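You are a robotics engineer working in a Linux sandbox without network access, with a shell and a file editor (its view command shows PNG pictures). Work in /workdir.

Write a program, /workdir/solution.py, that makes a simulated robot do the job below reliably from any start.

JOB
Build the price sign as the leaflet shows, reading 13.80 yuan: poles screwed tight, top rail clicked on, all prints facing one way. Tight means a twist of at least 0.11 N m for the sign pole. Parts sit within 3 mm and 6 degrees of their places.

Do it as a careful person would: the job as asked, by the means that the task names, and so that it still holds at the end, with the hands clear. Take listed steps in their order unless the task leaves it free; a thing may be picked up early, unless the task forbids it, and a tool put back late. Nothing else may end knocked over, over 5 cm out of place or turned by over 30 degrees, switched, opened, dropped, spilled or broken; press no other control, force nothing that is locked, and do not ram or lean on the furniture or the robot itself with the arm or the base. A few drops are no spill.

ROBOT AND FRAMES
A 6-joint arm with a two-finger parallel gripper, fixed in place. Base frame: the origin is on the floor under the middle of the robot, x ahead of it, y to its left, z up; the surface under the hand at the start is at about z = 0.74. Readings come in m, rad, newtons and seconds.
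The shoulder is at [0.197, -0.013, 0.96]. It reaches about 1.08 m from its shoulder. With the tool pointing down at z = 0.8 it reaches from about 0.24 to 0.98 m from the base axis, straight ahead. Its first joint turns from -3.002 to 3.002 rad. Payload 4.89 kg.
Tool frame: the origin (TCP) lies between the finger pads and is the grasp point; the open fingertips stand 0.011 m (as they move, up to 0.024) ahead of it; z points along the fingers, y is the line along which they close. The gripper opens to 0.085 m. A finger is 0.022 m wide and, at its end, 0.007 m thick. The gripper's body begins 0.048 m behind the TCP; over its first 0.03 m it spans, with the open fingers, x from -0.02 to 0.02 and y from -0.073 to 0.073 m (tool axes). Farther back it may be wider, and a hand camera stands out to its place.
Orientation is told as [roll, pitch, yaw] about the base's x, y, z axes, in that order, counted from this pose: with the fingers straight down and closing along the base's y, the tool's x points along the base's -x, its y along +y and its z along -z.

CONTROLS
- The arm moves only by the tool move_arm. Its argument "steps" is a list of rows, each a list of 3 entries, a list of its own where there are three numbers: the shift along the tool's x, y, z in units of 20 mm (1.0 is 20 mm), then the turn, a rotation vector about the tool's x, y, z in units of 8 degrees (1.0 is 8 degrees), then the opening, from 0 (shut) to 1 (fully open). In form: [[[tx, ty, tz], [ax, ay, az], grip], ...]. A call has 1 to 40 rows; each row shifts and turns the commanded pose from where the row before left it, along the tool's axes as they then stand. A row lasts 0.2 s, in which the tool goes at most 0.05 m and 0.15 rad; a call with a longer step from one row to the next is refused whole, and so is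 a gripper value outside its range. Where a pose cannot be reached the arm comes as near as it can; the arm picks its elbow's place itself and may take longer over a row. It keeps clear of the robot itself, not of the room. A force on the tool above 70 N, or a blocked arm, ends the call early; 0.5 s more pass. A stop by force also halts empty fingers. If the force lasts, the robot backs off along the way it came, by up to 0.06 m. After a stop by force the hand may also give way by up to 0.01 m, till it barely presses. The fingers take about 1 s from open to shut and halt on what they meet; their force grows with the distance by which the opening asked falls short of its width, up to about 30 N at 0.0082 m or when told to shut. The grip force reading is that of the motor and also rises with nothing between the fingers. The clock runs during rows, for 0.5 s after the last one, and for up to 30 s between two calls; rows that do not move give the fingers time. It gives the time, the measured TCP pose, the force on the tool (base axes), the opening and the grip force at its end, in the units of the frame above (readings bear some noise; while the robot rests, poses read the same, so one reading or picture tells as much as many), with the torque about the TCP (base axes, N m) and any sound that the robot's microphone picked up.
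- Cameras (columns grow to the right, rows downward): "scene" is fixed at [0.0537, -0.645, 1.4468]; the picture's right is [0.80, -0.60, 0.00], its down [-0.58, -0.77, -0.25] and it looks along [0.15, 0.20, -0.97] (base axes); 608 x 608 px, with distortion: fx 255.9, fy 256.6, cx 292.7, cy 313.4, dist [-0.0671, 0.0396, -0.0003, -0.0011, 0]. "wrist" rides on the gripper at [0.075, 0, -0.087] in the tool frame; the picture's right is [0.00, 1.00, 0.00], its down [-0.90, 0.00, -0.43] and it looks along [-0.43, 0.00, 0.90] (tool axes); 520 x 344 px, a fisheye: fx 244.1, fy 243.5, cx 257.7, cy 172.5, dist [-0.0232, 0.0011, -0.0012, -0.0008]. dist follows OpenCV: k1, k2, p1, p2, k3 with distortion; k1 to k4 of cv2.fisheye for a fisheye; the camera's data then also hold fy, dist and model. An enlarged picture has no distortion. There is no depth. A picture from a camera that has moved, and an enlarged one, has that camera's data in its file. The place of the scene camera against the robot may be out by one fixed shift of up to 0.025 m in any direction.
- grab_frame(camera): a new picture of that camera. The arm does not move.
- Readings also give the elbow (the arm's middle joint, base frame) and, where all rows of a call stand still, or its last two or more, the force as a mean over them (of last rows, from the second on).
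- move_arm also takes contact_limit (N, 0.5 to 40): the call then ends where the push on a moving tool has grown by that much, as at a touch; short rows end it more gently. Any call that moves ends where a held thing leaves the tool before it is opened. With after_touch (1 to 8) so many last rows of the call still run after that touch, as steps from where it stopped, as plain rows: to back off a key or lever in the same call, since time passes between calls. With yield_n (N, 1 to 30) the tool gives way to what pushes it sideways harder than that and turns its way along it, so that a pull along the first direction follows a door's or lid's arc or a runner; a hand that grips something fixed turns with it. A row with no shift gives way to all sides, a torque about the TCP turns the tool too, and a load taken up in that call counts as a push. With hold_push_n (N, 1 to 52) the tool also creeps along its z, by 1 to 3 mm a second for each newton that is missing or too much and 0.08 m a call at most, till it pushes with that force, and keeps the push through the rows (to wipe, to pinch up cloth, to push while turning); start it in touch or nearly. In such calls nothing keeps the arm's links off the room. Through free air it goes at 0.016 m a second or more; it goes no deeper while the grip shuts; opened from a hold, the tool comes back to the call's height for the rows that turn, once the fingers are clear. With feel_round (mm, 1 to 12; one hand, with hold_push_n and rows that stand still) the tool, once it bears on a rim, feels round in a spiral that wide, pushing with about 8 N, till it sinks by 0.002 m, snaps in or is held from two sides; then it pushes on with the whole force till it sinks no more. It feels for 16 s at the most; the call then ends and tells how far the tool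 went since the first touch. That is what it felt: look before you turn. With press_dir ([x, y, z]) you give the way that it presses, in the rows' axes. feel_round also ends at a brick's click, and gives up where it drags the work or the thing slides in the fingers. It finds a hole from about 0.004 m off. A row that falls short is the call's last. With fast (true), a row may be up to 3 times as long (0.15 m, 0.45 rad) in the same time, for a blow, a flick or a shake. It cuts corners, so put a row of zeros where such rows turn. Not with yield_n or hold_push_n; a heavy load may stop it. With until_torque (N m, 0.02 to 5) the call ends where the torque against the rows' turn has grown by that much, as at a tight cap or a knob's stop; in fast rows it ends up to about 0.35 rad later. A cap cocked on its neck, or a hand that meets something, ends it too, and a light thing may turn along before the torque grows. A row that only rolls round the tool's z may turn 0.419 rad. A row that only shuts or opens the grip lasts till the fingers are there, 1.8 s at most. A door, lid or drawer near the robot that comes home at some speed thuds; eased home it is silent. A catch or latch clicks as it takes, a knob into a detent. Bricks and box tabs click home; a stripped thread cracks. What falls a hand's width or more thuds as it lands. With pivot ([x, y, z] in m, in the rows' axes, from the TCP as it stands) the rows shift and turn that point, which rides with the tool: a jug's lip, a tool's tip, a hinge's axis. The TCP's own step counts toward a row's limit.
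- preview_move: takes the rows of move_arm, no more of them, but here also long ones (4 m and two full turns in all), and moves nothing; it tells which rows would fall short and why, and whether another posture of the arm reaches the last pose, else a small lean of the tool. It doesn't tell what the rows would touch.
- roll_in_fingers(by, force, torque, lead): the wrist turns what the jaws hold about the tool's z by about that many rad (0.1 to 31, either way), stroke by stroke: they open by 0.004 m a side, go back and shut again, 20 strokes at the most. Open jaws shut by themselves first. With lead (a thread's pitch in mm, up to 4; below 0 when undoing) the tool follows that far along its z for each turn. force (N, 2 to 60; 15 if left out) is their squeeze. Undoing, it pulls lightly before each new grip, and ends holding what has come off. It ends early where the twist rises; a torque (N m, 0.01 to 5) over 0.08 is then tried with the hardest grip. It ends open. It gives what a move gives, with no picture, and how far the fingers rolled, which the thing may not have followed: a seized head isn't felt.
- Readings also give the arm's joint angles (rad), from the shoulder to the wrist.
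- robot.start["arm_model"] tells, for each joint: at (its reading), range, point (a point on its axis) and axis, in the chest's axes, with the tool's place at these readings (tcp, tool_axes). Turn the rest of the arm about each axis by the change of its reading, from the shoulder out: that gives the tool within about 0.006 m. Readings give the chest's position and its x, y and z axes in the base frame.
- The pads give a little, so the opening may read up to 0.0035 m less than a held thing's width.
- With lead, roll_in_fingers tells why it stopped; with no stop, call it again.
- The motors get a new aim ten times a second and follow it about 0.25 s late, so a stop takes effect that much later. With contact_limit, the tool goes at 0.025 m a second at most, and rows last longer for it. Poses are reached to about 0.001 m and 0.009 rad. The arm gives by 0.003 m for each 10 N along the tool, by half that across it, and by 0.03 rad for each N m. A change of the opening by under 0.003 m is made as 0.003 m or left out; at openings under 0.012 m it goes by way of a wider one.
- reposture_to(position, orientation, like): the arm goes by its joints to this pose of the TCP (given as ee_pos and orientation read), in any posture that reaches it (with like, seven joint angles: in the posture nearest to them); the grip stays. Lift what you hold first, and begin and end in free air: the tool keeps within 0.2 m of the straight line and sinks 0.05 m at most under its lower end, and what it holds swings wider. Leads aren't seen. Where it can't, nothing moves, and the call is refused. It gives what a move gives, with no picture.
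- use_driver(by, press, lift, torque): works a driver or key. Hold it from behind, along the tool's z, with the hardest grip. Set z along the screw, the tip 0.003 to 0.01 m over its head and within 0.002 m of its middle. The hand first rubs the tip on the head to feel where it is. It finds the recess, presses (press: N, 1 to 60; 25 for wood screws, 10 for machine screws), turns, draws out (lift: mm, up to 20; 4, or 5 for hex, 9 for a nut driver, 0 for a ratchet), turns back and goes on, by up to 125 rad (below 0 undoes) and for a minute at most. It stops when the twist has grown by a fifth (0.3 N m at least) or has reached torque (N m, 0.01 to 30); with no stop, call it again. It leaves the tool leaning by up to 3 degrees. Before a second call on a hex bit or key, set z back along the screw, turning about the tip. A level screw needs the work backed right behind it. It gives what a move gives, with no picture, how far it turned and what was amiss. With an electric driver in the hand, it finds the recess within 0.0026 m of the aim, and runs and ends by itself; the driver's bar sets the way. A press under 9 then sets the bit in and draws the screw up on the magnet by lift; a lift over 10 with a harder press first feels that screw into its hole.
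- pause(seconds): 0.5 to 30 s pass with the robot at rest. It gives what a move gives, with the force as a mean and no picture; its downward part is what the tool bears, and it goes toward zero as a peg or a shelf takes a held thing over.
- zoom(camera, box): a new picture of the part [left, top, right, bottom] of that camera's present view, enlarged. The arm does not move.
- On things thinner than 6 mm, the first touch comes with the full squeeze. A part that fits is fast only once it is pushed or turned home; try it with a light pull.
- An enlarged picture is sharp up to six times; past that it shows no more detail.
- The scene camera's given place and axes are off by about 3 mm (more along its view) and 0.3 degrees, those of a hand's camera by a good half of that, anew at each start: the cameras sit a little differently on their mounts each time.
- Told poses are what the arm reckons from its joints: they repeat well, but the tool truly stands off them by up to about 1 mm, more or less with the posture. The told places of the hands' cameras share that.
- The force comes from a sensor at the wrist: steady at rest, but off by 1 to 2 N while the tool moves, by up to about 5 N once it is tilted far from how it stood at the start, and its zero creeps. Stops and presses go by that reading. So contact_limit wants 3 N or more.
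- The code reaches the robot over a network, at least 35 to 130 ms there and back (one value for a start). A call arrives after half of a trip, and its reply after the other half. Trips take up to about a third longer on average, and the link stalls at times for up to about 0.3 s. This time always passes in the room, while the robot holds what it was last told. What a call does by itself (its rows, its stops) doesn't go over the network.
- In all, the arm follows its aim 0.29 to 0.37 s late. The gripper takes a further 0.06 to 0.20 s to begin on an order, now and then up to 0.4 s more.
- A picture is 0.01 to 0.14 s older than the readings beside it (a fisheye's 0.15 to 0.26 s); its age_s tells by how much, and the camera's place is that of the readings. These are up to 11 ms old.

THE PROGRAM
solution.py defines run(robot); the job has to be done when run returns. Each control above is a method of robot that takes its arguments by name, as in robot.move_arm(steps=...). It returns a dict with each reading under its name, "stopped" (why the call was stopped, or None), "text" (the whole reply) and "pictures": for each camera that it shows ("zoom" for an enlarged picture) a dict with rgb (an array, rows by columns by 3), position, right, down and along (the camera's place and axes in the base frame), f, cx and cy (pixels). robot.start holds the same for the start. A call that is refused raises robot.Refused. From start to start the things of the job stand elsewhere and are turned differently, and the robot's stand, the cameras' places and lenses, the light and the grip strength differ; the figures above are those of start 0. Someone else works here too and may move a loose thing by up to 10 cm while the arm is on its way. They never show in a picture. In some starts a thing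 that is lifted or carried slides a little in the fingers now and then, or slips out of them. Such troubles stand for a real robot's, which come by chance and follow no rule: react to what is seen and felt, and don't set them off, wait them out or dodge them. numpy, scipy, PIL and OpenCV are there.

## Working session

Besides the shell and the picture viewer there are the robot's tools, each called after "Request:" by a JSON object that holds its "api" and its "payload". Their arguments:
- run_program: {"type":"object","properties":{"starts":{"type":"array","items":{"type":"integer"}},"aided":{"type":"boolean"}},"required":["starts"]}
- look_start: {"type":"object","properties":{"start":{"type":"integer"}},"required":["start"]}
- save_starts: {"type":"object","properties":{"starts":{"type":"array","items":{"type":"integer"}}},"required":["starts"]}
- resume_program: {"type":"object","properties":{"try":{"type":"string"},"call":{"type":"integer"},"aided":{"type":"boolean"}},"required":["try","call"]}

Start 0 reads:
t: 0.0
ee_pos: [0.1556, -0.418, 1.0569]
orientation: [0.0, 0.0, 0.0]
ft_force: [0.0, 0.0, 0.0]
ft_torque: [0.0, 0.0, 0.0]
finger_gap: 0.0853
grasp_force: 0.2
joint angles: [-1.663, -0.182, 0.0, 1.957, 1.775, 1.571, -1.663]
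elbow: [0.0742, 0.076, 1.3778]
chest position: [0.0001, -0.0, 0.9599]
chest axes: [[1.0, 0.0, 0.0], [0.0, 1.0, 0.0], [0.0, 0.0, 1.0]]
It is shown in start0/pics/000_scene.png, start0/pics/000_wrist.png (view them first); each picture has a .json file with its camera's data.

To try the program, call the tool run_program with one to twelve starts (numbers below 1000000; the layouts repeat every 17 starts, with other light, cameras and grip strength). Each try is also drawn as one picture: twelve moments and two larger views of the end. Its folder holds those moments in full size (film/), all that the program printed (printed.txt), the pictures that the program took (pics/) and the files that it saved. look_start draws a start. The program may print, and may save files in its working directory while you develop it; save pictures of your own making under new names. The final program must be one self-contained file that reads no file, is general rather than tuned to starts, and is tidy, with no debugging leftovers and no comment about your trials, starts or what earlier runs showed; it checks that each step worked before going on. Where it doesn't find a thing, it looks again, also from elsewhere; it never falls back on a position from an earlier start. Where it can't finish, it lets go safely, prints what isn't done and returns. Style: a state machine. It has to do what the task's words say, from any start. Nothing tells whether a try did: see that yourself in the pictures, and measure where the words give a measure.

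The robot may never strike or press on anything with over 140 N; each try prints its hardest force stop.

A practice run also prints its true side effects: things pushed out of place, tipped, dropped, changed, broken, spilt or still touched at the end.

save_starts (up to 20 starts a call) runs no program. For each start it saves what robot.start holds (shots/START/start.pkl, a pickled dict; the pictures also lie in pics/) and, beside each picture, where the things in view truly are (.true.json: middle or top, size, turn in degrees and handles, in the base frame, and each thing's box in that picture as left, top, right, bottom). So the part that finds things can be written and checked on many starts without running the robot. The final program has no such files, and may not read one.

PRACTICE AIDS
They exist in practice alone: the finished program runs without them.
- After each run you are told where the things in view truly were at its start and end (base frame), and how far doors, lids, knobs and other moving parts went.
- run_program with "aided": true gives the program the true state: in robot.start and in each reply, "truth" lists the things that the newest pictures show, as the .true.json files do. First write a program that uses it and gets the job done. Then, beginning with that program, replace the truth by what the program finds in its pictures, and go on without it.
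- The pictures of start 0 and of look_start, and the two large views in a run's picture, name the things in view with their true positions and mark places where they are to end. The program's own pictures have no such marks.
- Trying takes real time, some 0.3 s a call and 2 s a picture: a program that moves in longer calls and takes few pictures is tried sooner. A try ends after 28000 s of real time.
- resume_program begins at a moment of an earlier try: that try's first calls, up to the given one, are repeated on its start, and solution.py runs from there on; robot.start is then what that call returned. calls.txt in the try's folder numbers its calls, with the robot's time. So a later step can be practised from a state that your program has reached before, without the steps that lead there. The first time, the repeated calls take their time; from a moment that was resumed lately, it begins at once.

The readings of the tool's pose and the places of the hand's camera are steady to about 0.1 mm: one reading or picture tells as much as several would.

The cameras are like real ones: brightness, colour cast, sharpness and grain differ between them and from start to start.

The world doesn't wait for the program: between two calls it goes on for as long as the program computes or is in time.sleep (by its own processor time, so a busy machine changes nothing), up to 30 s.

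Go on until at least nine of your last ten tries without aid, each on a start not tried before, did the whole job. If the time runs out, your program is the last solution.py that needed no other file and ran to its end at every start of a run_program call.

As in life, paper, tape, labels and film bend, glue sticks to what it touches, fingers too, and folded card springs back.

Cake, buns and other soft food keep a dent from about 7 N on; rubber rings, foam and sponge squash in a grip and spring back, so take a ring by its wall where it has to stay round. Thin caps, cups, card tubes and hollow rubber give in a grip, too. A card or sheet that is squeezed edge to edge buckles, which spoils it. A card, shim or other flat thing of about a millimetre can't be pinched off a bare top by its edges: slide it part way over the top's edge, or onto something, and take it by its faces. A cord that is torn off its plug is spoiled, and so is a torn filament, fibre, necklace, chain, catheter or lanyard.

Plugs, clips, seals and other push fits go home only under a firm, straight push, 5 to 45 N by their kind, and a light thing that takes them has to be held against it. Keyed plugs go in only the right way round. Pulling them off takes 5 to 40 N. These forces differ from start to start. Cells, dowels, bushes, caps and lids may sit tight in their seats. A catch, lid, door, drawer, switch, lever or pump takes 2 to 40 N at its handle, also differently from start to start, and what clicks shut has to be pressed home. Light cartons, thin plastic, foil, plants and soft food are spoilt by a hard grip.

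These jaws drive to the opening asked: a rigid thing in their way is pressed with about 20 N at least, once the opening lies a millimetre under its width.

```bash
cd /workdir; ls -laR . | head -50; cat start0/pics/*.json; nproc; free -g
```

```text
.:
total 16
drwxr-xr-x  4 agent agent 4096 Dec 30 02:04 .
drwxr-xr-x 22 root  root  4096 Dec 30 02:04 ..
drwxr-xr-x  2 agent agent 4096 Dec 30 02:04 pics
drwxr-xr-x  3 agent agent 4096 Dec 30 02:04 start0

./pics:
total 8
drwxr-xr-x 2 agent agent 4096 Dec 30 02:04 .
drwxr-xr-x 4 agent agent 4096 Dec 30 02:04 ..

./start0:
total 12
drwxr-xr-x 3 agent agent 4096 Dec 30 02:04 .
drwxr-xr-x 4 agent agent 4096 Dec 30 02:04 ..
drwxr-xr-x 2 agent agent 4096 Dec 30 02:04 pics

./start0/pics:
total 744
drwxr-xr-x 2 agent agent   4096 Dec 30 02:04 .
drwxr-xr-x 3 agent agent   4096 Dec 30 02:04 ..
-rw-r--r-- 1 agent agent    278 Jan  1  1970 000_scene.json
-rw-r--r-- 1 agent agent 471863 Jan  1  1970 000_scene.png
-rw-r--r-- 1 agent agent    273 Jan  1  1970 000_wrist.json
-rw-r--r-- 1 agent agent 268210 Jan  1  1970 000_wrist.png
{"position": [0.0537, -0.645, 1.4468], "right": [0.7996, -0.6005, 0.0], "down": [-0.5817, -0.7746, -0.2483], "along": [0.1491, 0.1986, -0.9687], "f": 255.9, "cx": 292.7, "cy": 313.4, "fy": 256.6, "dist": [-0.0671, 0.0396, -0.0003, -0.0011, 0], "model": "radial", "age_s": 0.045}{"position": [0.08, -0.4176, 1.1434], "right": [0.0013, 1.0, -0.0004], "down": [0.9022, -0.001, 0.4314], "along": [0.4314, -0.0009, -0.9022], "f": 244.1, "cx": 257.7, "cy": 172.5, "fy": 243.5, "dist": [-0.0232, 0.0011, -0.0012, -0.0008], "model": "fisheye", "age_s": 0.219}2
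               total        used        free      shared  buff/cache   available
Mem:               3           0           3           0           0           3
Swap:              0           0           0
```

View /workdir/start0/pics/000_scene.png

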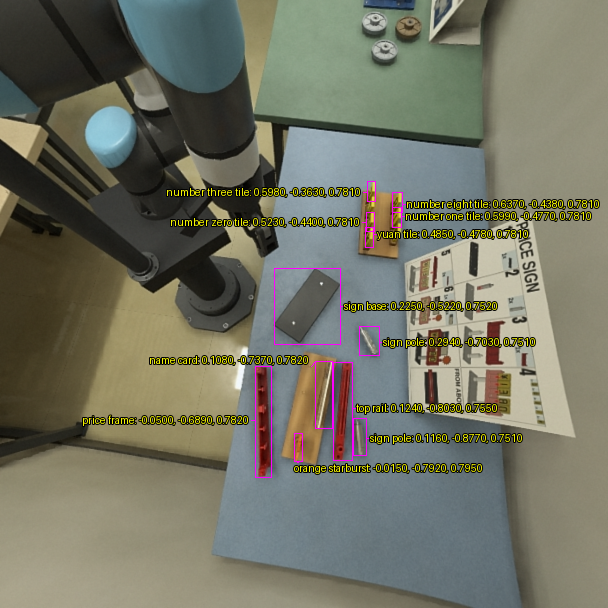

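View /workdir/start0/pics/000_wrist.png

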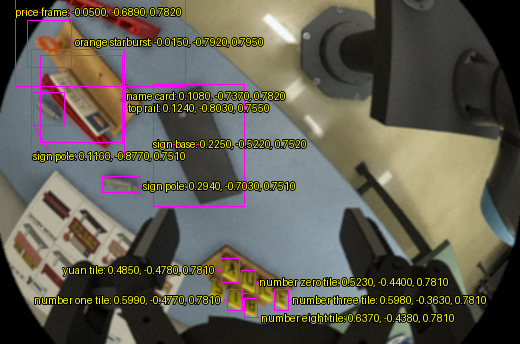

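Request:
{"api": "save_starts", "payload": {"starts": [0,1,2,3,4,5,6,7,8,9,10,11,12,13,14,15,16]}}

```text
shots/0: start.pkl, pics/000_scene.true.json, pics/000_wrist.true.json
shots/1: start.pkl, pics/000_scene.true.json, pics/000_wrist.true.json
shots/2: start.pkl, pics/000_scene.true.json, pics/000_wrist.true.json
shots/3: start.pkl, pics/000_scene.true.json, pics/000_wrist.true.json
shots/4: start.pkl, pics/000_scene.true.json, pics/000_wrist.true.json
shots/5: start.pkl, pics/000_scene.true.json, pics/000_wrist.true.json
shots/6: start.pkl, pics/000_scene.true.json, pics/000_wrist.true.json
shots/7: start.pkl, pics/000_scene.true.json, pics/000_wrist.true.json
shots/8: start.pkl, pics/000_scene.true.json, pics/000_wrist.true.json
shots/9: start.pkl, pics/000_scene.true.json, pics/000_wrist.true.json
shots/10: start.pkl, pics/000_scene.true.json, pics/000_wrist.true.json
shots/11: start.pkl, pics/000_scene.true.json, pics/000_wrist.true.json
shots/12: start.pkl, pics/000_scene.true.json, pics/000_wrist.true.json
shots/13: start.pkl, pics/000_scene.true.json, pics/000_wrist.true.json
shots/14: start.pkl, pics/000_scene.true.json, pics/000_wrist.true.json
shots/15: start.pkl, pics/000_scene.true.json, pics/000_wrist.true.json
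shots/16: start.pkl, pics/000_scene.true.json, pics/000_wrist.true.json
```

Request:
{"api": "look_start", "payload": {"start": 1}}

```text
t: 0.0
ee_pos: [0.1395, 0.4124, 1.0271]
orientation: [0.0, 0.0, 0.0]
ft_force: [0.0, 0.0, 0.0]
ft_torque: [0.0, 0.0, 0.0]
finger_gap: 0.0851
grasp_force: 0.1
joint angles: [1.056, -0.187, 0.0, 2.039, 1.852, 1.571, 1.056]
elbow: [0.0149, -0.065, 1.3781]
chest position: [0.0, -0.0002, 0.9601]
chest axes: [[1.0, 0.0, 0.0], [0.0, 1.0, 0.0], [0.0, 0.0, 1.0]]
pictures: runs/002_start1/pics/000_scene.png, runs/002_start1/pics/000_wrist.png
```

```bash
cd /workdir; ls -R shots/0 runs; python3 -c "
import json
for c in ['scene','wrist']:
    d=json.load(open(f'shots/0/pics/000_{c}.true.json'))
    print(type(d))
    for x in (d if isinstance(d,list) else d.items()): print(x)
"
python3 -c "
import pickle
d=pickle.load(open('shots/0/start.pkl','rb'))
for k,v in d.items():
    if k=='pictures':
        for c,p in v.items(): print(c,{a:(b if a!='rgb' else b.shape) for a,b in p.items()})
    else: print(k,v)
"; python3 -V; python3 -c "import cv2,scipy,numpy;print(cv2.__version__,scipy.__version__,numpy.__version__)"; pip list 2>/dev/null
```

```text
runs:
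002_start1

runs/002_start1:
pics

runs/002_start1/pics:
000_scene.json
000_scene.png
000_wrist.json
000_wrist.png

shots/0:
pics
start.pkl

shots/0/pics:
000_scene.json
000_scene.png
000_scene.true.json
000_wrist.json
000_wrist.png
000_wrist.true.json
<class 'dict'>
('time_s', 0.0)
('things', [{'name': 'sign base', 'centre': [0.225, -0.522, 0.752], 'size': [0.21, 0.09, 0.024], 'yaw': -162.0, 'tilt': 0, 'foot_top_z': [0.74, 0.764], 'box': [274, 268, 340, 344]}, {'name': 'price frame', 'centre': [-0.05, -0.689, 0.782], 'size': [0.244, 0.028, 0.084], 'yaw': 57.0, 'tilt': 0, 'foot_top_z': [0.74, 0.824], 'box': [255, 366, 271, 477]}, {'name': 'yuan tile', 'centre': [0.485, -0.478, 0.781], 'size': [0.036, 0.009, 0.058], 'yaw': -135.0, 'tilt': 0, 'foot_top_z': [0.752, 0.81], 'box': [365, 227, 373, 247]}, {'name': 'number one tile', 'centre': [0.599, -0.477, 0.781], 'size': [0.036, 0.009, 0.058], 'yaw': -135.0, 'tilt': 0, 'foot_top_z': [0.752, 0.81], 'box': [392, 207, 401, 227]}, {'name': 'number three tile', 'centre': [0.598, -0.363, 0.781], 'size': [0.036, 0.009, 0.058], 'yaw': -135.0, 'tilt': 0, 'foot_top_z': [0.752, 0.81], 'box': [367, 181, 375, 201]}, {'name': 'number eight tile', 'centre': [0.637, -0.438, 0.781], 'size': [0.036, 0.009, 0.058], 'yaw': -135.0, 'tilt': 0, 'foot_top_z': [0.752, 0.81], 'box': [392, 192, 402, 212]}, {'name': 'number zero tile', 'centre': [0.523, -0.44, 0.781], 'size': [0.036, 0.009, 0.058], 'yaw': -135.0, 'tilt': 0, 'foot_top_z': [0.752, 0.81], 'box': [366, 212, 374, 231]}, {'name': 'name card', 'centre': [0.108, -0.737, 0.782], 'size': [0.16, 0.004, 0.06], 'yaw': -140.0, 'tilt': 0, 'foot_top_z': [0.752, 0.812], 'box': [315, 361, 332, 428]}, {'name': 'orange starburst', 'centre': [-0.015, -0.792, 0.795], 'size': [0.056, 0.008, 0.086], 'yaw': -140.0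, 'tilt': 0, 'foot_top_z': [0.752, 0.838], 'box': [294, 433, 302, 461]}, {'name': 'sign pole', 'centre': [0.116, -0.877, 0.751], 'size': [0.022, 0.022, 0.084], 'yaw': 57.0, 'tilt': 90, 'foot_top_z': [0.74, 0.762], 'box': [353, 418, 366, 455]}, {'name': 'sign pole', 'centre': [0.294, -0.703, 0.751], 'size': [0.022, 0.022, 0.084], 'yaw': 79.0, 'tilt': 90, 'foot_top_z': [0.74, 0.762], 'box': [359, 326, 379, 355]}, {'name': 'top rail', 'centre': [0.124, -0.803, 0.755], 'size': [0.244, 0.022, 0.031], 'yaw': -135.0, 'tilt': 0, 'foot_top_z': [0.74, 0.771], 'box': [333, 362, 352, 460]}])
<class 'dict'>
('time_s', 0.0)
('things', [{'name': 'sign base', 'centre': [0.225, -0.522, 0.752], 'size': [0.21, 0.09, 0.024], 'yaw': -162.0, 'tilt': 0, 'foot_top_z': [0.74, 0.764], 'box': [153, 84, 244, 206]}, {'name': 'price frame', 'centre': [-0.05, -0.689, 0.782], 'size': [0.244, 0.028, 0.084], 'yaw': 57.0, 'tilt': 0, 'foot_top_z': [0.74, 0.824], 'box': [15, -59, 185, 86]}, {'name': 'yuan tile', 'centre': [0.485, -0.478, 0.781], 'size': [0.036, 0.009, 0.058], 'yaw': -135.0, 'tilt': 0, 'foot_top_z': [0.752, 0.81], 'box': [221, 258, 239, 282]}, {'name': 'number one tile', 'centre': [0.599, -0.477, 0.781], 'size': [0.036, 0.009, 0.058], 'yaw': -135.0, 'tilt': 0, 'foot_top_z': [0.752, 0.81], 'box': [227, 289, 242, 310]}, {'name': 'number three tile', 'centre': [0.598, -0.363, 0.781], 'size': [0.036, 0.009, 0.058], 'yaw': -135.0, 'tilt': 0, 'foot_top_z': [0.752, 0.81], 'box': [274, 289, 288, 310]}, {'name': 'number eight tile', 'centre': [0.637, -0.438, 0.781], 'size': [0.036, 0.009, 0.058], 'yaw': -135.0, 'tilt': 0, 'foot_top_z': [0.752, 0.81], 'box': [244, 298, 257, 317]}, {'name': 'number zero tile', 'centre': [0.523, -0.44, 0.781], 'size': [0.036, 0.009, 0.058], 'yaw': -135.0, 'tilt': 0, 'foot_top_z':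 [0.752, 0.81], 'box': [241, 270, 255, 293]}, {'name': 'name card', 'centre': [0.108, -0.737, 0.782], 'size': [0.16, 0.004, 0.06], 'yaw': -140.0, 'tilt': 0, 'foot_top_z': [0.752, 0.812], 'box': [40, 55, 122, 142]}, {'name': 'orange starburst', 'centre': [-0.015, -0.792, 0.795], 'size': [0.056, 0.008, 0.086], 'yaw': -140.0, 'tilt': 0, 'foot_top_z': [0.752, 0.838], 'box': [27, 20, 71, 67]}, {'name': 'sign pole', 'centre': [0.116, -0.877, 0.751], 'size': [0.022, 0.022, 0.084], 'yaw': 57.0, 'tilt': 90, 'foot_top_z': [0.74, 0.762], 'box': [33, 92, 64, 125]}, {'name': 'sign pole', 'centre': [0.294, -0.703, 0.751], 'size': [0.022, 0.022, 0.084], 'yaw': 79.0, 'tilt': 90, 'foot_top_z': [0.74, 0.762], 'box': [102, 176, 139, 192]}, {'name': 'top rail', 'centre': [0.124, -0.803, 0.755], 'size': [0.244, 0.022, 0.031], 'yaw': -135.0, 'tilt': 0, 'foot_top_z': [0.74, 0.771], 'box': [31, 49, 124, 155]}])
stopped None
text t: 0.0
ee_pos: [0.1556, -0.418, 1.0569]
orientation: [0.0, 0.0, 0.0]
ft_force: [0.0, 0.0, 0.0]
ft_torque: [0.0, 0.0, 0.0]
finger_gap: 0.0853
grasp_force: 0.2
joint angles: [-1.663, -0.182, 0.0, 1.957, 1.775, 1.571, -1.663]
elbow: [0.0742, 0.076, 1.3778]
chest position: [0.0001, -0.0, 0.9599]
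chest axes: [[1.0, 0.0, 0.0], [0.0, 1.0, 0.0], [0.0, 0.0, 1.0]]
t 0.0
ee_pos [0.1556, -0.418, 1.0569]
orientation [0.0, 0.0, 0.0]
ft_force [0.0, 0.0, 0.0]
ft_torque [0.0, 0.0, 0.0]
finger_gap 0.0853
grasp_force 0.2
joint angles [-1.663, -0.182, 0.0, 1.957, 1.775, 1.571, -1.663]
elbow [0.0742, 0.076, 1.3778]
chest position [0.0001, -0.0, 0.9599]
chest axes [[1.0, 0.0, 0.0], [0.0, 1.0, 0.0], [0.0, 0.0, 1.0]]
scene {'position': array([ 0.0537, -0.645 ,  1.4468]), 'right': array([ 0.7996, -0.6005,  0.    ]), 'down': array([-0.5817, -0.7746, -0.2483]), 'along': array([ 0.1491,  0.1986, -0.9687]), 'f': 255.9, 'cx': 292.7, 'cy': 313.4, 'fy': 256.6, 'dist': array([-0.0671,  0.0396, -0.0003, -0.0011,  0.    ]), 'model': 'radial', 'age_s': 0.045, 'rgb': (608, 608, 3)}
wrist {'position': array([ 0.08  , -0.4176,  1.1434]), 'right': array([ 1.3e-03,  1.0e+00, -4.0e-04]), 'down': array([ 0.9022, -0.001 ,  0.4314]), 'along': array([ 4.314e-01, -9.000e-04, -9.022e-01]), 'f': 244.1, 'cx': 257.7, 'cy': 172.5, 'fy': 243.5, 'dist': array([-0.0232,  0.0011, -0.0012, -0.0008]), 'model': 'fisheye', 'age_s': 0.219, 'rgb': (344, 520, 3)}
arm_model {'at': [-1.664, -0.18204, 0.0, 1.95599, 1.77448, 1.57027, -1.6633], 'range': [[-2.96706, 2.96706], [-1.65806, 1.95477], [0.0, 0.0], [0.03491, 2.86234], [-1.15192, 4.76475], [-2.96706, 2.96706], [-3.05433, 3.05433]], 'point': [[0.06, 0.0, 0.0], [0.1974, -0.0129, 0.0], [0.1974, -0.0129, 0.0], [0.0741, 0.0759, 0.418], [0.0384, -0.3063, 0.3389], [0.1648, -0.3182, 0.3389], [0.1556, -0.4178, 0.239]], 'axis': [[0.0, 0.0, 1.0], [0.9957, -0.0931, 0.0], [0.0, 0.0, 0.0], [0.9957, -0.0931, 0.0], [-0.9957, 0.0931, 0.0], [0.0931, 0.9957, -0.0006], [0.0004, -0.0007, -1.0]], 'slides': [False, False, False, False, False, False, False], 'tcp': [0.1556, -0.4179, 0.0969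], 'tool_axes': [[-1.0, 0.0007, -0.0004], [0.0007, 1.0, -0.0007], [0.0004, -0.0007, -1.0]]}
Python 3.13.15
4.12.0 1.16.1 2.3.5
```

View /workdir/runs/002_start1/pics/000_scene.png

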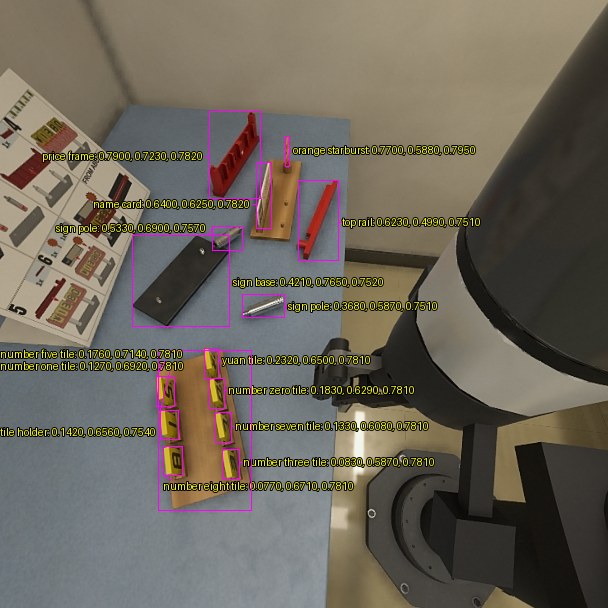

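```bash
cd /workdir; cat > solution.py <<'E'
def run(robot):
    for box in ([395,210,585,440],[400,230,500,330],[400,320,500,420],[470,220,570,320],[475,320,580,435],[245,345,375,485],[340,170,420,265],[265,260,390,360]):
        r=robot.zoom(camera='scene',box=box)
        p=r['pictures']['zoom']
        print({k:(v if k!='rgb' else v.shape) for k,v in p.items()})
    print(r)
E
python3 - <<'E'
import json,pickle
for s in range(17):
    d=pickle.load(open(f'/workdir/shots/{s}/start.pkl','rb'))
    print('START',s,d['ee_pos'],d['pictures']['scene']['position'],d['pictures']['scene']['along'],d['pictures']['scene']['f'],d['pictures']['scene']['rgb'].shape, d['pictures']['wrist']['f'],d['pictures']['wrist']['rgb'].shape)
    T={}
    for c in ['scene','wrist']:
        for x in json.load(open(f'/workdir/shots/{s}/pics/000_{c}.true.json'))['things']:
            T[(x['name'],tuple(x['centre']))]=x
    for x in T.values(): print('   ',x['name'],x['centre'],x['size'],x['yaw'],x['tilt'],x['foot_top_z'], {k:v for k,v in x.items() if k not in('name','centre','size','yaw','tilt','foot_top_z','box')} or '')
E
```

```text
START 0 [0.1556, -0.418, 1.0569] [ 0.0537 -0.645   1.4468] [ 0.1491  0.1986 -0.9687] 255.9 (608, 608, 3) 244.1 (344, 520, 3)
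    sign base [0.225, -0.522, 0.752] [0.21, 0.09, 0.024] -162.0 0 [0.74, 0.764] 
    price frame [-0.05, -0.689, 0.782] [0.244, 0.028, 0.084] 57.0 0 [0.74, 0.824] 
    yuan tile [0.485, -0.478, 0.781] [0.036, 0.009, 0.058] -135.0 0 [0.752, 0.81] 
    number one tile [0.599, -0.477, 0.781] [0.036, 0.009, 0.058] -135.0 0 [0.752, 0.81] 
    number three tile [0.598, -0.363, 0.781] [0.036, 0.009, 0.058] -135.0 0 [0.752, 0.81] 
    number eight tile [0.637, -0.438, 0.781] [0.036, 0.009, 0.058] -135.0 0 [0.752, 0.81] 
    number zero tile [0.523, -0.44, 0.781] [0.036, 0.009, 0.058] -135.0 0 [0.752, 0.81] 
    name card [0.108, -0.737, 0.782] [0.16, 0.004, 0.06] -140.0 0 [0.752, 0.812] 
    orange starburst [-0.015, -0.792, 0.795] [0.056, 0.008, 0.086] -140.0 0 [0.752, 0.838] 
    sign pole [0.116, -0.877, 0.751] [0.022, 0.022, 0.084] 57.0 90 [0.74, 0.762] 
    sign pole [0.294, -0.703, 0.751] [0.022, 0.022, 0.084] 79.0 90 [0.74, 0.762] 
    top rail [0.124, -0.803, 0.755] [0.244, 0.022, 0.031] -135.0 0 [0.74, 0.771] 
START 1 [0.1395, 0.4124, 1.0271] [0.0617 0.5013 1.289 ] [ 0.4677  0.0555 -0.8821] 319.3 (608, 608, 3) 244.1 (344, 520, 3)
    sign base [0.421, 0.765, 0.752] [0.21, 0.09, 0.024] 157.0 0 [0.74, 0.764] 
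    price frame [0.79, 0.723, 0.782] [0.244, 0.028, 0.084] -12.0 0 [0.74, 0.824] 
    yuan tile [0.232, 0.65, 0.781] [0.036, 0.009, 0.058] 23.0 0 [0.752, 0.81] 
    number one tile [0.127, 0.692, 0.781] [0.036, 0.009, 0.058] 23.0 0 [0.752, 0.81] 
    number three tile [0.083, 0.587, 0.781] [0.036, 0.009, 0.058] 23.0 0 [0.752, 0.81] 
    number eight tile [0.077, 0.671, 0.781] [0.036, 0.009, 0.058] 23.0 0 [0.752, 0.81] 
    number zero tile [0.183, 0.629, 0.781] [0.036, 0.009, 0.058] 23.0 0 [0.752, 0.81] 
    name card [0.64, 0.625, 0.782] [0.16, 0.004, 0.06] 0.0 0 [0.752, 0.812] 
    orange starburst [0.77, 0.588, 0.795] [0.056, 0.008, 0.086] 0.0 0 [0.752, 0.838] 
    sign pole [0.368, 0.587, 0.751] [0.022, 0.022, 0.084] 121.0 90 [0.74, 0.762] 
    sign pole [0.533, 0.69, 0.757] [0.022, 0.022, 0.084] -27.0 103 [0.737, 0.777] 
    top rail [0.623, 0.499, 0.751] [0.244, 0.022, 0.031] 168.0 90 [0.74, 0.762] 
    number seven tile [0.133, 0.608, 0.781] [0.036, 0.009, 0.058] 23.0 0 [0.752, 0.81] 
    tile holder [0.142, 0.656, 0.754] [0.23, 0.12, 0.028] 23.0 0 [0.74, 0.768] 
    number five tile [0.176, 0.714, 0.781] [0.036, 0.009, 0.058] 23.0 0 [0.752, 0.81] 
START 2 [0.5286, 0.1724, 1.0238] [0.2304 0.5014 1.4484] [ 0.4187  0.0558 -0.9064] 312.2 (608, 608, 3) 244.1 (344, 520, 3)
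    sign base [0.465, 0.454, 0.752] [0.21, 0.09, 0.024] -9.0 0 [0.74, 0.764] 
    price frame [0.838, 0.736, 0.782] [0.244, 0.028, 0.084] -144.0 0 [0.74, 0.824] 
    yuan tile [0.337, 0.602, 0.781] [0.036, 0.009, 0.058] -1.0 0 [0.752, 0.81] 
    number one tile [0.258, 0.684, 0.781] [0.036, 0.009, 0.058] -1.0 0 [0.752, 0.81] 
    number three tile [0.175, 0.606, 0.781] [0.036, 0.009, 0.058] -1.0 0 [0.752, 0.81] 
    number eight tile [0.204, 0.685, 0.781] [0.036, 0.009, 0.058] -1.0 0 [0.752, 0.81] 
    number zero tile [0.283, 0.603, 0.781] [0.036, 0.009, 0.058] -1.0 0 [0.752, 0.81] 
    name card [0.74, 0.525, 0.782] [0.16, 0.004, 0.06] 0.0 0 [0.752, 0.812] 
    orange starburst [0.87, 0.488, 0.795] [0.056, 0.008, 0.086] 0.0 0 [0.752, 0.838] 
    sign pole [0.731, 0.409, 0.751] [0.022, 0.022, 0.084] -32.0 90 [0.74, 0.762] 
    sign pole [0.673, 0.728, 0.751] [0.022, 0.022, 0.084] -114.0 90 [0.74, 0.762] 
    top rail [0.558, 0.631, 0.751] [0.244, 0.022, 0.031] 4.0 90 [0.74, 0.762] 
START 3 [0.3219, 0.5256, 0.9881] [0.2258 0.6509 1.2868] [ 0.2321  0.0344 -0.9721] 302.5 (608, 608, 3) 244.1 (344, 520, 3)
    sign base [0.4, 0.655, 0.752] [0.21, 0.09, 0.024] 74.0 0 [0.74, 0.764] 
    price frame [0.69, 0.823, 0.782] [0.244, 0.028, 0.084] -175.0 0 [0.74, 0.824] 
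    yuan tile [0.226, 0.729, 0.781] [0.036, 0.009, 0.058] -1.0 0 [0.752, 0.81] 
    number one tile [0.147, 0.811, 0.781] [0.036, 0.009, 0.058] -1.0 0 [0.752, 0.81] 
    number three tile [0.064, 0.733, 0.781] [0.036, 0.009, 0.058] -1.0 0 [0.752, 0.81] 
    number eight tile [0.093, 0.812, 0.781] [0.036, 0.009, 0.058] -1.0 0 [0.752, 0.81] 
    number zero tile [0.172, 0.73, 0.781] [0.036, 0.009, 0.058] -1.0 0 [0.752, 0.81] 
    name card [0.748, 0.593, 0.782] [0.16, 0.004, 0.06] -19.0 0 [0.752, 0.812] 
    orange starburst [0.858, 0.515, 0.795] [0.056, 0.008, 0.086] -19.0 0 [0.752, 0.838] 
    sign pole [0.571, 0.481, 0.751] [0.022, 0.022, 0.084] -78.0 90 [0.74, 0.762] 
    sign pole [0.779, 0.474, 0.751] [0.022, 0.022, 0.084] 133.0 90 [0.74, 0.762] 
    top rail [0.637, 0.69, 0.751] [0.244, 0.022, 0.031] 7.0 90 [0.74, 0.762] 
    number seven tile [0.118, 0.731, 0.781] [0.036, 0.009, 0.058] -1.0 0 [0.752, 0.81] 
    number five tile [0.201, 0.81, 0.781] [0.036, 0.009, 0.058] -1.0 0 [0.752, 0.81] 
    tile holder [0.146, 0.771, 0.754] [0.23, 0.12, 0.028] -1.0 0 [0.74, 0.768] 
START 4 [0.4535, 0.2906, 0.9914] [0.2307 0.6402 1.2906] [ 0.4266 -0.3905 -0.8158] 284.4 (608, 608, 3) 244.1 (344, 520, 3)
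    sign base [0.511, 0.467, 0.752] [0.21, 0.09, 0.024] -58.0 0 [0.74, 0.764] 
    price frame [0.795, 0.711, 0.782] [0.244, 0.028, 0.084] -6.0 0 [0.74, 0.824] 
    yuan tile [0.321, 0.453, 0.781] [0.036, 0.009, 0.058] 6.0 0 [0.752, 0.81] 
    number one tile [0.232, 0.524, 0.781] [0.036, 0.009, 0.058] 6.0 0 [0.752, 0.81] 
    number three tile [0.159, 0.436, 0.781] [0.036, 0.009, 0.058] 6.0 0 [0.752, 0.81] 
    number eight tile [0.178, 0.518, 0.781] [0.036, 0.009, 0.058] 6.0 0 [0.752, 0.81] 
    number zero tile [0.267, 0.447, 0.781] [0.036, 0.009, 0.058] 6.0 0 [0.752, 0.81] 
    name card [0.724, 0.472, 0.782] [0.16, 0.004, 0.06] 11.0 0 [0.752, 0.812] 
    orange starburst [0.859, 0.461, 0.795] [0.056, 0.008, 0.086] 11.0 0 [0.752, 0.838] 
    sign pole [0.537, 0.711, 0.751] [0.022, 0.022, 0.084] 41.0 90 [0.74, 0.762] 
    sign pole [0.56, 0.632, 0.751] [0.022, 0.022, 0.084] 9.0 90 [0.74, 0.762] 
    top rail [0.814, 0.597, 0.751] [0.244, 0.022, 0.031] 170.0 90 [0.74, 0.762] 
    number seven tile [0.213, 0.441, 0.781] [0.036, 0.009, 0.058] 6.0 0 [0.752, 0.81] 
    number five tile [0.285, 0.529, 0.781] [0.036, 0.009, 0.058] 6.0 0 [0.752, 0.81] 
    tile holder [0.236, 0.484, 0.754] [0.23, 0.12, 0.028] 6.0 0 [0.74, 0.768] 
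    card holder [0.768, 0.455, 0.756] [0.27, 0.09, 0.032] 11.0 0 [0.74, 0.772] 
START 5 [-0.1351, 0.4342, 0.986] [0.3936 0.5014 1.4469] [-0.2582  0.0554 -0.9645] 256.6 (608, 608, 3) 244.1 (344, 520, 3)
    sign base [0.436, 0.599, 0.752] [0.21, 0.09, 0.024] -96.0 0 [0.74, 0.764] 
    price frame [0.653, 0.77, 0.782] [0.244, 0.028, 0.084] -18.0 0 [0.74, 0.824] 
    yuan tile [0.247, 0.698, 0.781] [0.036, 0.009, 0.058] 6.0 0 [0.752, 0.81] 
    number one tile [0.158, 0.769, 0.781] [0.036, 0.009, 0.058] 6.0 0 [0.752, 0.81] 
    number three tile [0.086, 0.681, 0.781] [0.036, 0.009, 0.058] 6.0 0 [0.752, 0.81] 
    number eight tile [0.105, 0.763, 0.781] [0.036, 0.009, 0.058] 6.0 0 [0.752, 0.81] 
    number zero tile [0.194, 0.692, 0.781] [0.036, 0.009, 0.058] 6.0 0 [0.752, 0.81] 
    name card [0.628, 0.619, 0.782] [0.16, 0.004, 0.06] 9.0 0 [0.752, 0.812] 
    orange starburst [0.762, 0.602, 0.795] [0.056, 0.008, 0.086] 9.0 0 [0.752, 0.838] 
    sign pole [0.301, 0.544, 0.751] [0.022, 0.022, 0.084] 31.0 90 [0.74, 0.762] 
    sign pole [0.699, 0.508, 0.751] [0.022, 0.022, 0.084] 51.0 90 [0.738, 0.763] 
    top rail [0.638, 0.481, 0.751] [0.244, 0.022, 0.031] 174.0 90 [0.74, 0.762] 
    number seven tile [0.14, 0.686, 0.781] [0.036, 0.009, 0.058] 6.0 0 [0.752, 0.81] 
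START 6 [0.0082, 0.4376, 0.9855] [0.3958 0.4979 1.4465] [-0.1678 -0.0837 -0.9823] 257.9 (608, 608, 3) 244.1 (344, 520, 3)
    sign base [0.369, 0.682, 0.752] [0.21, 0.09, 0.024] 115.0 0 [0.74, 0.764] 
    price frame [0.657, 0.81, 0.782] [0.244, 0.028, 0.084] 98.0 0 [0.74, 0.824] 
    yuan tile [0.206, 0.677, 0.781] [0.036, 0.009, 0.058] 12.0 0 [0.752, 0.81] 
    number one tile [0.11, 0.738, 0.781] [0.036, 0.009, 0.058] 12.0 0 [0.752, 0.81] 
    number three tile [0.047, 0.643, 0.781] [0.036, 0.009, 0.058] 12.0 0 [0.752, 0.81] 
    number eight tile [0.057, 0.727, 0.781] [0.036, 0.009, 0.058] 12.0 0 [0.752, 0.81] 
    number zero tile [0.153, 0.666, 0.781] [0.036, 0.009, 0.058] 12.0 0 [0.752, 0.81] 
    name card [0.668, 0.571, 0.782] [0.16, 0.004, 0.06] -1.0 0 [0.752, 0.812] 
    orange starburst [0.798, 0.531, 0.795] [0.056, 0.008, 0.086] -1.0 0 [0.752, 0.838] 
    sign pole [0.554, 0.772, 0.751] [0.022, 0.022, 0.084] -11.0 90 [0.74, 0.762] 
    sign pole [0.542, 0.427, 0.751] [0.022, 0.022, 0.084] -31.0 90 [0.74, 0.762] 
    top rail [0.659, 0.649, 0.751] [0.244, 0.022, 0.031] 179.0 90 [0.74, 0.762] 
    number seven tile [0.1, 0.654, 0.781] [0.036, 0.009, 0.058] 12.0 0 [0.752, 0.81] 
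    tile holder [0.118, 0.7, 0.754] [0.23, 0.12, 0.028] 12.0 0 [0.74, 0.768] 
    number five tile [0.163, 0.75, 0.781] [0.036, 0.009, 0.058] 12.0 0 [0.752, 0.81] 
START 7 [0.4513, 0.2628, 1.0735] [0.0656 0.643  1.2928] [ 0.6244 -0.2828 -0.7281] 270.0 (608, 608, 3) 244.1 (344, 520, 3)
    sign base [0.509, 0.584, 0.752] [0.21, 0.09, 0.024] 16.0 0 [0.74, 0.764] 
    price frame [0.769, 0.62, 0.782] [0.244, 0.028, 0.084] -2.0 0 [0.74, 0.824] 
    yuan tile [0.256, 0.44, 0.781] [0.036, 0.009, 0.058] -7.0 0 [0.752, 0.81] 
    number one tile [0.185, 0.529, 0.781] [0.036, 0.009, 0.058] -7.0 0 [0.752, 0.81] 
    number three tile [0.095, 0.459, 0.781] [0.036, 0.009, 0.058] -7.0 0 [0.752, 0.81] 
    number eight tile [0.131, 0.535, 0.781] [0.036, 0.009, 0.058] -7.0 0 [0.752, 0.81] 
    number zero tile [0.203, 0.446, 0.781] [0.036, 0.009, 0.058] -7.0 0 [0.752, 0.81] 
    name card [0.747, 0.546, 0.782] [0.16, 0.004, 0.06] -11.0 0 [0.752, 0.812] 
    orange starburst [0.868, 0.485, 0.795] [0.056, 0.008, 0.086] -11.0 0 [0.752, 0.838] 
    sign pole [0.407, 0.347, 0.751] [0.022, 0.022, 0.084] 76.0 90 [0.74, 0.762] 
    sign pole [0.835, 0.665, 0.751] [0.022, 0.022, 0.084] -14.0 90 [0.74, 0.762] 
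    top rail [0.866, 0.385, 0.751] [0.244, 0.022, 0.031] 179.0 90 [0.74, 0.762] 
    number five tile [0.239, 0.523, 0.781] [0.036, 0.009, 0.058] -7.0 0 [0.752, 0.81] 
START 8 [0.3886, 0.2666, 0.9966] [0.2272 0.6413 1.4488] [ 0.2863 -0.3471 -0.8931] 267.0 (608, 608, 3) 244.1 (344, 520, 3)
    sign base [0.437, 0.565, 0.752] [0.21, 0.09, 0.024] -64.0 0 [0.74, 0.764] 
    price frame [0.784, 0.627, 0.782] [0.244, 0.028, 0.084] 9.0 0 [0.74, 0.824] 
    yuan tile [0.234, 0.514, 0.781] [0.036, 0.009, 0.058] 24.0 0 [0.752, 0.81] 
    number one tile [0.128, 0.554, 0.781] [0.036, 0.009, 0.058] 24.0 0 [0.752, 0.81] 
    number three tile [0.087, 0.447, 0.781] [0.036, 0.009, 0.058] 24.0 0 [0.752, 0.81] 
    number eight tile [0.078, 0.531, 0.781] [0.036, 0.009, 0.058] 24.0 0 [0.752, 0.81] 
    number zero tile [0.185, 0.492, 0.781] [0.036, 0.009, 0.058] 24.0 0 [0.752, 0.81] 
    name card [0.689, 0.401, 0.782] [0.16, 0.004, 0.06] -4.0 0 [0.752, 0.812] 
    orange starburst [0.816, 0.355, 0.795] [0.056, 0.008, 0.086] -4.0 0 [0.752, 0.838] 
    sign pole [0.914, 0.435, 0.751] [0.022, 0.022, 0.084] 166.0 90 [0.74, 0.762] 
    sign pole [0.522, 0.393, 0.751] [0.022, 0.022, 0.084] -20.0 90 [0.74, 0.762] 
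    top rail [0.7, 0.529, 0.755] [0.244, 0.022, 0.031] -6.0 0 [0.74, 0.771] 
    number seven tile [0.136, 0.47, 0.781] [0.036, 0.009, 0.058] 24.0 0 [0.752, 0.81] 
    tile holder [0.144, 0.517, 0.754] [0.23, 0.12, 0.028] 24.0 0 [0.74, 0.768] 
    number five tile [0.177, 0.576, 0.781] [0.036, 0.009, 0.058] 24.0 0 [0.752, 0.81] 
    card holder [0.727, 0.373, 0.756] [0.27, 0.09, 0.032] -4.0 0 [0.74, 0.772] 
START 9 [0.5498, 0.1088, 0.9808] [0.4063 0.6338 1.2931] [ 0.2525 -0.648  -0.7185] 312.7 (608, 608, 3) 244.1 (344, 520, 3)
    sign base [0.588, 0.139, 0.752] [0.21, 0.09, 0.024] -126.0 0 [0.74, 0.764] 
    price frame [0.845, -0.136, 0.782] [0.244, 0.028, 0.084] -103.0 0 [0.74, 0.824] 
    yuan tile [0.684, 0.37, 0.781] [0.036, 0.009, 0.058] -84.0 0 [0.752, 0.81] 
    number one tile [0.755, 0.459, 0.781] [0.036, 0.009, 0.058] -84.0 0 [0.752, 0.81] 
    number three tile [0.667, 0.531, 0.781] [0.036, 0.009, 0.058] -84.0 0 [0.752, 0.81] 
    number eight tile [0.749, 0.513, 0.781] [0.036, 0.009, 0.058] -84.0 0 [0.752, 0.81] 
    number zero tile [0.678, 0.424, 0.781] [0.036, 0.009, 0.058] -84.0 0 [0.752, 0.81] 
    name card [0.568, -0.1, 0.782] [0.16, 0.004, 0.06] -84.0 0 [0.752, 0.812] 
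    orange starburst [0.545, -0.233, 0.795] [0.056, 0.008, 0.086] -84.0 0 [0.752, 0.838] 
    sign pole [0.887, -0.171, 0.751] [0.022, 0.022, 0.084] 123.0 90 [0.74, 0.762] 
    sign pole [0.766, 0.035, 0.751] [0.022, 0.022, 0.084] 130.0 90 [0.74, 0.762] 
    top rail [0.722, -0.214, 0.751] [0.244, 0.022, 0.031] 80.0 90 [0.74, 0.762] 
    card holder [0.547, -0.142, 0.756] [0.27, 0.09, 0.032] -84.0 0 [0.74, 0.772] 
    number five tile [0.761, 0.406, 0.781] [0.036, 0.009, 0.058] -84.0 0 [0.752, 0.81] 
    number seven tile [0.673, 0.478, 0.781] [0.036, 0.009, 0.058] -84.0 0 [0.752, 0.81] 
    tile holder [0.716, 0.455, 0.754] [0.23, 0.12, 0.028] -84.0 0 [0.74, 0.768] 
START 10 [-0.1252, 0.5147, 1.0821] [0.0495 0.642  1.4474] [-0.0218 -0.3198 -0.9472] 260.7 (608, 608, 3) 244.1 (344, 520, 3)
    sign base [0.363, 0.652, 0.752] [0.21, 0.09, 0.024] -84.0 0 [0.74, 0.764] 
    price frame [0.689, 0.71, 0.782] [0.244, 0.028, 0.084] 1.0 0 [0.74, 0.824] 
    yuan tile [0.152, 0.554, 0.781] [0.036, 0.009, 0.058] -5.0 0 [0.752, 0.81] 
    number one tile [0.078, 0.641, 0.781] [0.036, 0.009, 0.058] -5.0 0 [0.752, 0.81] 
    number three tile [-0.01, 0.568, 0.781] [0.036, 0.009, 0.058] -5.0 0 [0.752, 0.81] 
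    number eight tile [0.024, 0.645, 0.781] [0.036, 0.009, 0.058] -5.0 0 [0.752, 0.81] 
    number zero tile [0.098, 0.559, 0.781] [0.036, 0.009, 0.058] -5.0 0 [0.752, 0.81] 
    name card [0.672, 0.548, 0.782] [0.16, 0.004, 0.06] 0.0 0 [0.752, 0.812] 
    orange starburst [0.802, 0.511, 0.795] [0.056, 0.008, 0.086] 0.0 0 [0.752, 0.838] 
    sign pole [0.764, 0.594, 0.751] [0.022, 0.022, 0.084] 95.0 90 [0.736, 0.766] 
    sign pole [0.795, 0.446, 0.754] [0.022, 0.022, 0.084] -40.0 85 [0.737, 0.771] 
    top rail [0.692, 0.641, 0.755] [0.244, 0.022, 0.031] -2.0 0 [0.74, 0.771] 
    number seven tile [0.044, 0.563, 0.781] [0.036, 0.009, 0.058] -5.0 0 [0.752, 0.81] 
    tile holder [0.074, 0.601, 0.754] [0.23, 0.12, 0.028] -5.0 0 [0.74, 0.768] 
    number five tile [0.131, 0.636, 0.781] [0.036, 0.009, 0.058] -5.0 0 [0.752, 0.81] 
START 11 [0.2451, 0.4604, 1.0237] [0.2262 0.6429 1.2879] [ 0.2513 -0.286  -0.9247] 291.6 (608, 608, 3) 244.1 (344, 520, 3)
    sign base [0.431, 0.58, 0.752] [0.21, 0.09, 0.024] 159.0 0 [0.74, 0.764] 
    price frame [0.741, 0.726, 0.782] [0.244, 0.028, 0.084] 30.0 0 [0.74, 0.824] 
    yuan tile [0.221, 0.447, 0.781] [0.036, 0.009, 0.058] -1.0 0 [0.752, 0.81] 
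    number one tile [0.141, 0.528, 0.781] [0.036, 0.009, 0.058] -1.0 0 [0.752, 0.81] 
    number three tile [0.059, 0.449, 0.781] [0.036, 0.009, 0.058] -1.0 0 [0.752, 0.81] 
    number eight tile [0.087, 0.529, 0.781] [0.036, 0.009, 0.058] -1.0 0 [0.752, 0.81] 
    number zero tile [0.167, 0.448, 0.781] [0.036, 0.009, 0.058] -1.0 0 [0.752, 0.81] 
    name card [0.665, 0.469, 0.782] [0.16, 0.004, 0.06] 5.0 0 [0.752, 0.812] 
    orange starburst [0.798, 0.443, 0.795] [0.056, 0.008, 0.086] 5.0 0 [0.752, 0.838] 
    sign pole [0.886, 0.407, 0.751] [0.022, 0.022, 0.084] 83.0 90 [0.74, 0.762] 
    sign pole [0.413, 0.444, 0.751] [0.022, 0.022, 0.084] 33.0 90 [0.74, 0.762] 
    top rail [0.704, 0.582, 0.751] [0.244, 0.022, 0.031] -11.0 90 [0.74, 0.762] 
    number five tile [0.195, 0.528, 0.781] [0.036, 0.009, 0.058] -1.0 0 [0.752, 0.81] 
    number seven tile [0.113, 0.449, 0.781] [0.036, 0.009, 0.058] -1.0 0 [0.752, 0.81] 
    tile holder [0.14, 0.489, 0.754] [0.23, 0.12, 0.028] -1.0 0 [0.74, 0.768] 
START 12 [0.5078, 0.2502, 1.0437] [0.2282 0.6473 1.2876] [ 0.3297 -0.108  -0.9379] 256.6 (608, 608, 3) 244.1 (344, 520, 3)
    sign base [0.329, 0.468, 0.752] [0.21, 0.09, 0.024] -15.0 0 [0.74, 0.764] 
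    price frame [0.801, 0.75, 0.782] [0.244, 0.028, 0.084] 159.0 0 [0.74, 0.824] 
    yuan tile [0.265, 0.69, 0.781] [0.036, 0.009, 0.058] 9.0 0 [0.752, 0.81] 
    number one tile [0.173, 0.756, 0.781] [0.036, 0.009, 0.058] 9.0 0 [0.752, 0.81] 
    number three tile [0.106, 0.664, 0.781] [0.036, 0.009, 0.058] 9.0 0 [0.752, 0.81] 
    number eight tile [0.119, 0.747, 0.781] [0.036, 0.009, 0.058] 9.0 0 [0.752, 0.81] 
    number zero tile [0.212, 0.681, 0.781] [0.036, 0.009, 0.058] 9.0 0 [0.752, 0.81] 
    name card [0.664, 0.521, 0.782] [0.16, 0.004, 0.06] 3.0 0 [0.752, 0.812] 
    orange starburst [0.796, 0.491, 0.795] [0.056, 0.008, 0.086] 3.0 0 [0.752, 0.838] 
    sign pole [0.501, 0.495, 0.751] [0.022, 0.022, 0.084] 141.0 90 [0.74, 0.762] 
    sign pole [0.812, 0.617, 0.751] [0.022, 0.022, 0.084] 180.0 90 [0.74, 0.762] 
    top rail [0.615, 0.623, 0.755] [0.244, 0.022, 0.031] -20.0 0 [0.74, 0.771] 
    card holder [0.706, 0.498, 0.756] [0.27, 0.09, 0.032] 3.0 0 [0.74, 0.772] 
START 13 [0.3172, 0.332, 1.0337] [0.0613 0.4998 1.4487] [ 0.452  -0.0061 -0.892 ] 271.7 (608, 608, 3) 244.1 (344, 520, 3)
    sign base [0.38, 0.654, 0.752] [0.21, 0.09, 0.024] -34.0 0 [0.74, 0.764] 
    price frame [0.648, 0.712, 0.782] [0.244, 0.028, 0.084] -170.0 0 [0.74, 0.824] 
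    yuan tile [0.18, 0.616, 0.781] [0.036, 0.009, 0.058] 3.0 0 [0.752, 0.81] 
    number one tile [0.095, 0.692, 0.781] [0.036, 0.009, 0.058] 3.0 0 [0.752, 0.81] 
    number three tile [0.019, 0.608, 0.781] [0.036, 0.009, 0.058] 3.0 0 [0.752, 0.81] 
    number eight tile [0.041, 0.689, 0.781] [0.036, 0.009, 0.058] 3.0 0 [0.752, 0.81] 
    number zero tile [0.126, 0.613, 0.781] [0.036, 0.009, 0.058] 3.0 0 [0.752, 0.81] 
    name card [0.667, 0.511, 0.782] [0.16, 0.004, 0.06] -8.0 0 [0.752, 0.812] 
    orange starburst [0.79, 0.456, 0.795] [0.056, 0.008, 0.086] -8.0 0 [0.752, 0.838] 
    sign pole [0.829, 0.508, 0.763] [0.022, 0.022, 0.084] 105.0 90 [0.752, 0.774] 
    sign pole [0.487, 0.407, 0.751] [0.022, 0.022, 0.084] -41.0 90 [0.74, 0.762] 
    top rail [0.704, 0.588, 0.755] [0.244, 0.022, 0.031] -3.0 0 [0.74, 0.771] 
    number seven tile [0.073, 0.61, 0.781] [0.036, 0.009, 0.058] 3.0 0 [0.752, 0.81] 
START 14 [0.0513, 0.602, 0.9907] [0.3964 0.506  1.4471] [-0.1433  0.2402 -0.9601] 284.7 (608, 608, 3) 244.1 (344, 520, 3)
    sign base [0.375, 0.58, 0.752] [0.21, 0.09, 0.024] 83.0 0 [0.74, 0.764] 
    price frame [0.604, 0.792, 0.782] [0.244, 0.028, 0.084] -174.0 0 [0.74, 0.824] 
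    yuan tile [0.138, 0.549, 0.781] [0.036, 0.009, 0.058] -17.0 0 [0.752, 0.81] 
    number one tile [0.085, 0.649, 0.781] [0.036, 0.009, 0.058] -17.0 0 [0.752, 0.81] 
    number three tile [-0.016, 0.597, 0.781] [0.036, 0.009, 0.058] -17.0 0 [0.752, 0.81] 
    number eight tile [0.033, 0.665, 0.781] [0.036, 0.009, 0.058] -17.0 0 [0.752, 0.81] 
    number zero tile [0.087, 0.565, 0.781] [0.036, 0.009, 0.058] -17.0 0 [0.752, 0.81] 
    name card [0.662, 0.556, 0.782] [0.16, 0.004, 0.06] 17.0 0 [0.752, 0.812] 
    orange starburst [0.797, 0.558, 0.795] [0.056, 0.008, 0.086] 17.0 0 [0.752, 0.838] 
    sign pole [0.353, 0.723, 0.754] [0.022, 0.022, 0.084] 101.0 86 [0.74, 0.768] 
    sign pole [0.492, 0.516, 0.751] [0.022, 0.022, 0.084] 63.0 90 [0.74, 0.762] 
    top rail [0.639, 0.699, 0.751] [0.244, 0.022, 0.031] -163.0 90 [0.74, 0.762] 
    number seven tile [0.035, 0.581, 0.781] [0.036, 0.009, 0.058] -17.0 0 [0.752, 0.81] 
    number five tile [0.136, 0.633, 0.781] [0.036, 0.009, 0.058] -17.0 0 [0.752, 0.81] 
    tile holder [0.073, 0.611, 0.754] [0.23, 0.12, 0.028] -17.0 0 [0.74, 0.768] 
START 15 [0.332, 0.2977, 1.0419] [0.2274 0.6425 1.2884] [ 0.2981 -0.3011 -0.9058] 256.6 (608, 608, 3) 244.1 (344, 520, 3)
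    sign base [0.493, 0.586, 0.752] [0.21, 0.09, 0.024] 77.0 0 [0.74, 0.764] 
    price frame [0.777, 0.772, 0.782] [0.244, 0.028, 0.084] 100.0 0 [0.74, 0.824] 
    yuan tile [0.272, 0.654, 0.781] [0.036, 0.009, 0.058] 32.0 0 [0.752, 0.81] 
    number one tile [0.161, 0.679, 0.781] [0.036, 0.009, 0.058] 32.0 0 [0.752, 0.81] 
    number three tile [0.134, 0.569, 0.781] [0.036, 0.009, 0.058] 32.0 0 [0.752, 0.81] 
    number eight tile [0.115, 0.651, 0.781] [0.036, 0.009, 0.058] 32.0 0 [0.752, 0.81] 
    number zero tile [0.226, 0.625, 0.781] [0.036, 0.009, 0.058] 32.0 0 [0.752, 0.81] 
    name card [0.733, 0.54, 0.782] [0.16, 0.004, 0.06] 3.0 0 [0.752, 0.812] 
    orange starburst [0.865, 0.511, 0.795] [0.056, 0.008, 0.086] 3.0 0 [0.752, 0.838] 
    sign pole [0.624, 0.572, 0.751] [0.022, 0.022, 0.084] 97.0 90 [0.735, 0.766] 
    sign pole [0.628, 0.732, 0.751] [0.022, 0.022, 0.084] 34.0 90 [0.74, 0.762] 
    top rail [0.61, 0.392, 0.751] [0.244, 0.022, 0.031] 166.0 90 [0.74, 0.762] 
    number seven tile [0.18, 0.597, 0.781] [0.036, 0.009, 0.058] 32.0 0 [0.752, 0.81] 
START 16 [0.2835, 0.4025, 1.0632] [0.4012 0.6424 1.2873] [ 0.0494 -0.3048 -0.9511] 256.6 (608, 608, 3) 244.1 (344, 520, 3)
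    sign base [0.501, 0.495, 0.752] [0.21, 0.09, 0.024] 153.0 0 [0.74, 0.764] 
    price frame [0.819, 0.296, 0.782] [0.244, 0.028, 0.084] -20.0 0 [0.74, 0.824] 
    yuan tile [0.288, 0.553, 0.781] [0.036, 0.009, 0.058] -45.0 0 [0.752, 0.81] 
    number one tile [0.287, 0.667, 0.781] [0.036, 0.009, 0.058] -45.0 0 [0.752, 0.81] 
    number three tile [0.173, 0.668, 0.781] [0.036, 0.009, 0.058] -45.0 0 [0.752, 0.81] 
    number eight tile [0.249, 0.705, 0.781] [0.036, 0.009, 0.058] -45.0 0 [0.752, 0.81] 
    number zero tile [0.25, 0.591, 0.781] [0.036, 0.009, 0.058] -45.0 0 [0.752, 0.81] 
    name card [0.573, 0.21, 0.782] [0.16, 0.004, 0.06] -54.0 0 [0.752, 0.812] 
    orange starburst [0.619, 0.083, 0.795] [0.056, 0.008, 0.086] -54.0 0 [0.752, 0.838] 
    sign pole [0.704, 0.09, 0.751] [0.022, 0.022, 0.084] 179.0 90 [0.738, 0.763] 
    sign pole [0.37, 0.362, 0.751] [0.022, 0.022, 0.084] -154.0 90 [0.74, 0.762] 
    top rail [0.662, 0.226, 0.755] [0.244, 0.022, 0.031] -53.0 0 [0.74, 0.771] 
    number five tile [0.325, 0.629, 0.781] [0.036, 0.009, 0.058] -45.0 0 [0.752, 0.81] 
    number seven tile [0.211, 0.629, 0.781] [0.036, 0.009, 0.058] -45.0 0 [0.752, 0.81] 
    tile holder [0.259, 0.639, 0.754] [0.23, 0.12, 0.028] -45.0 0 [0.74, 0.768] 
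```

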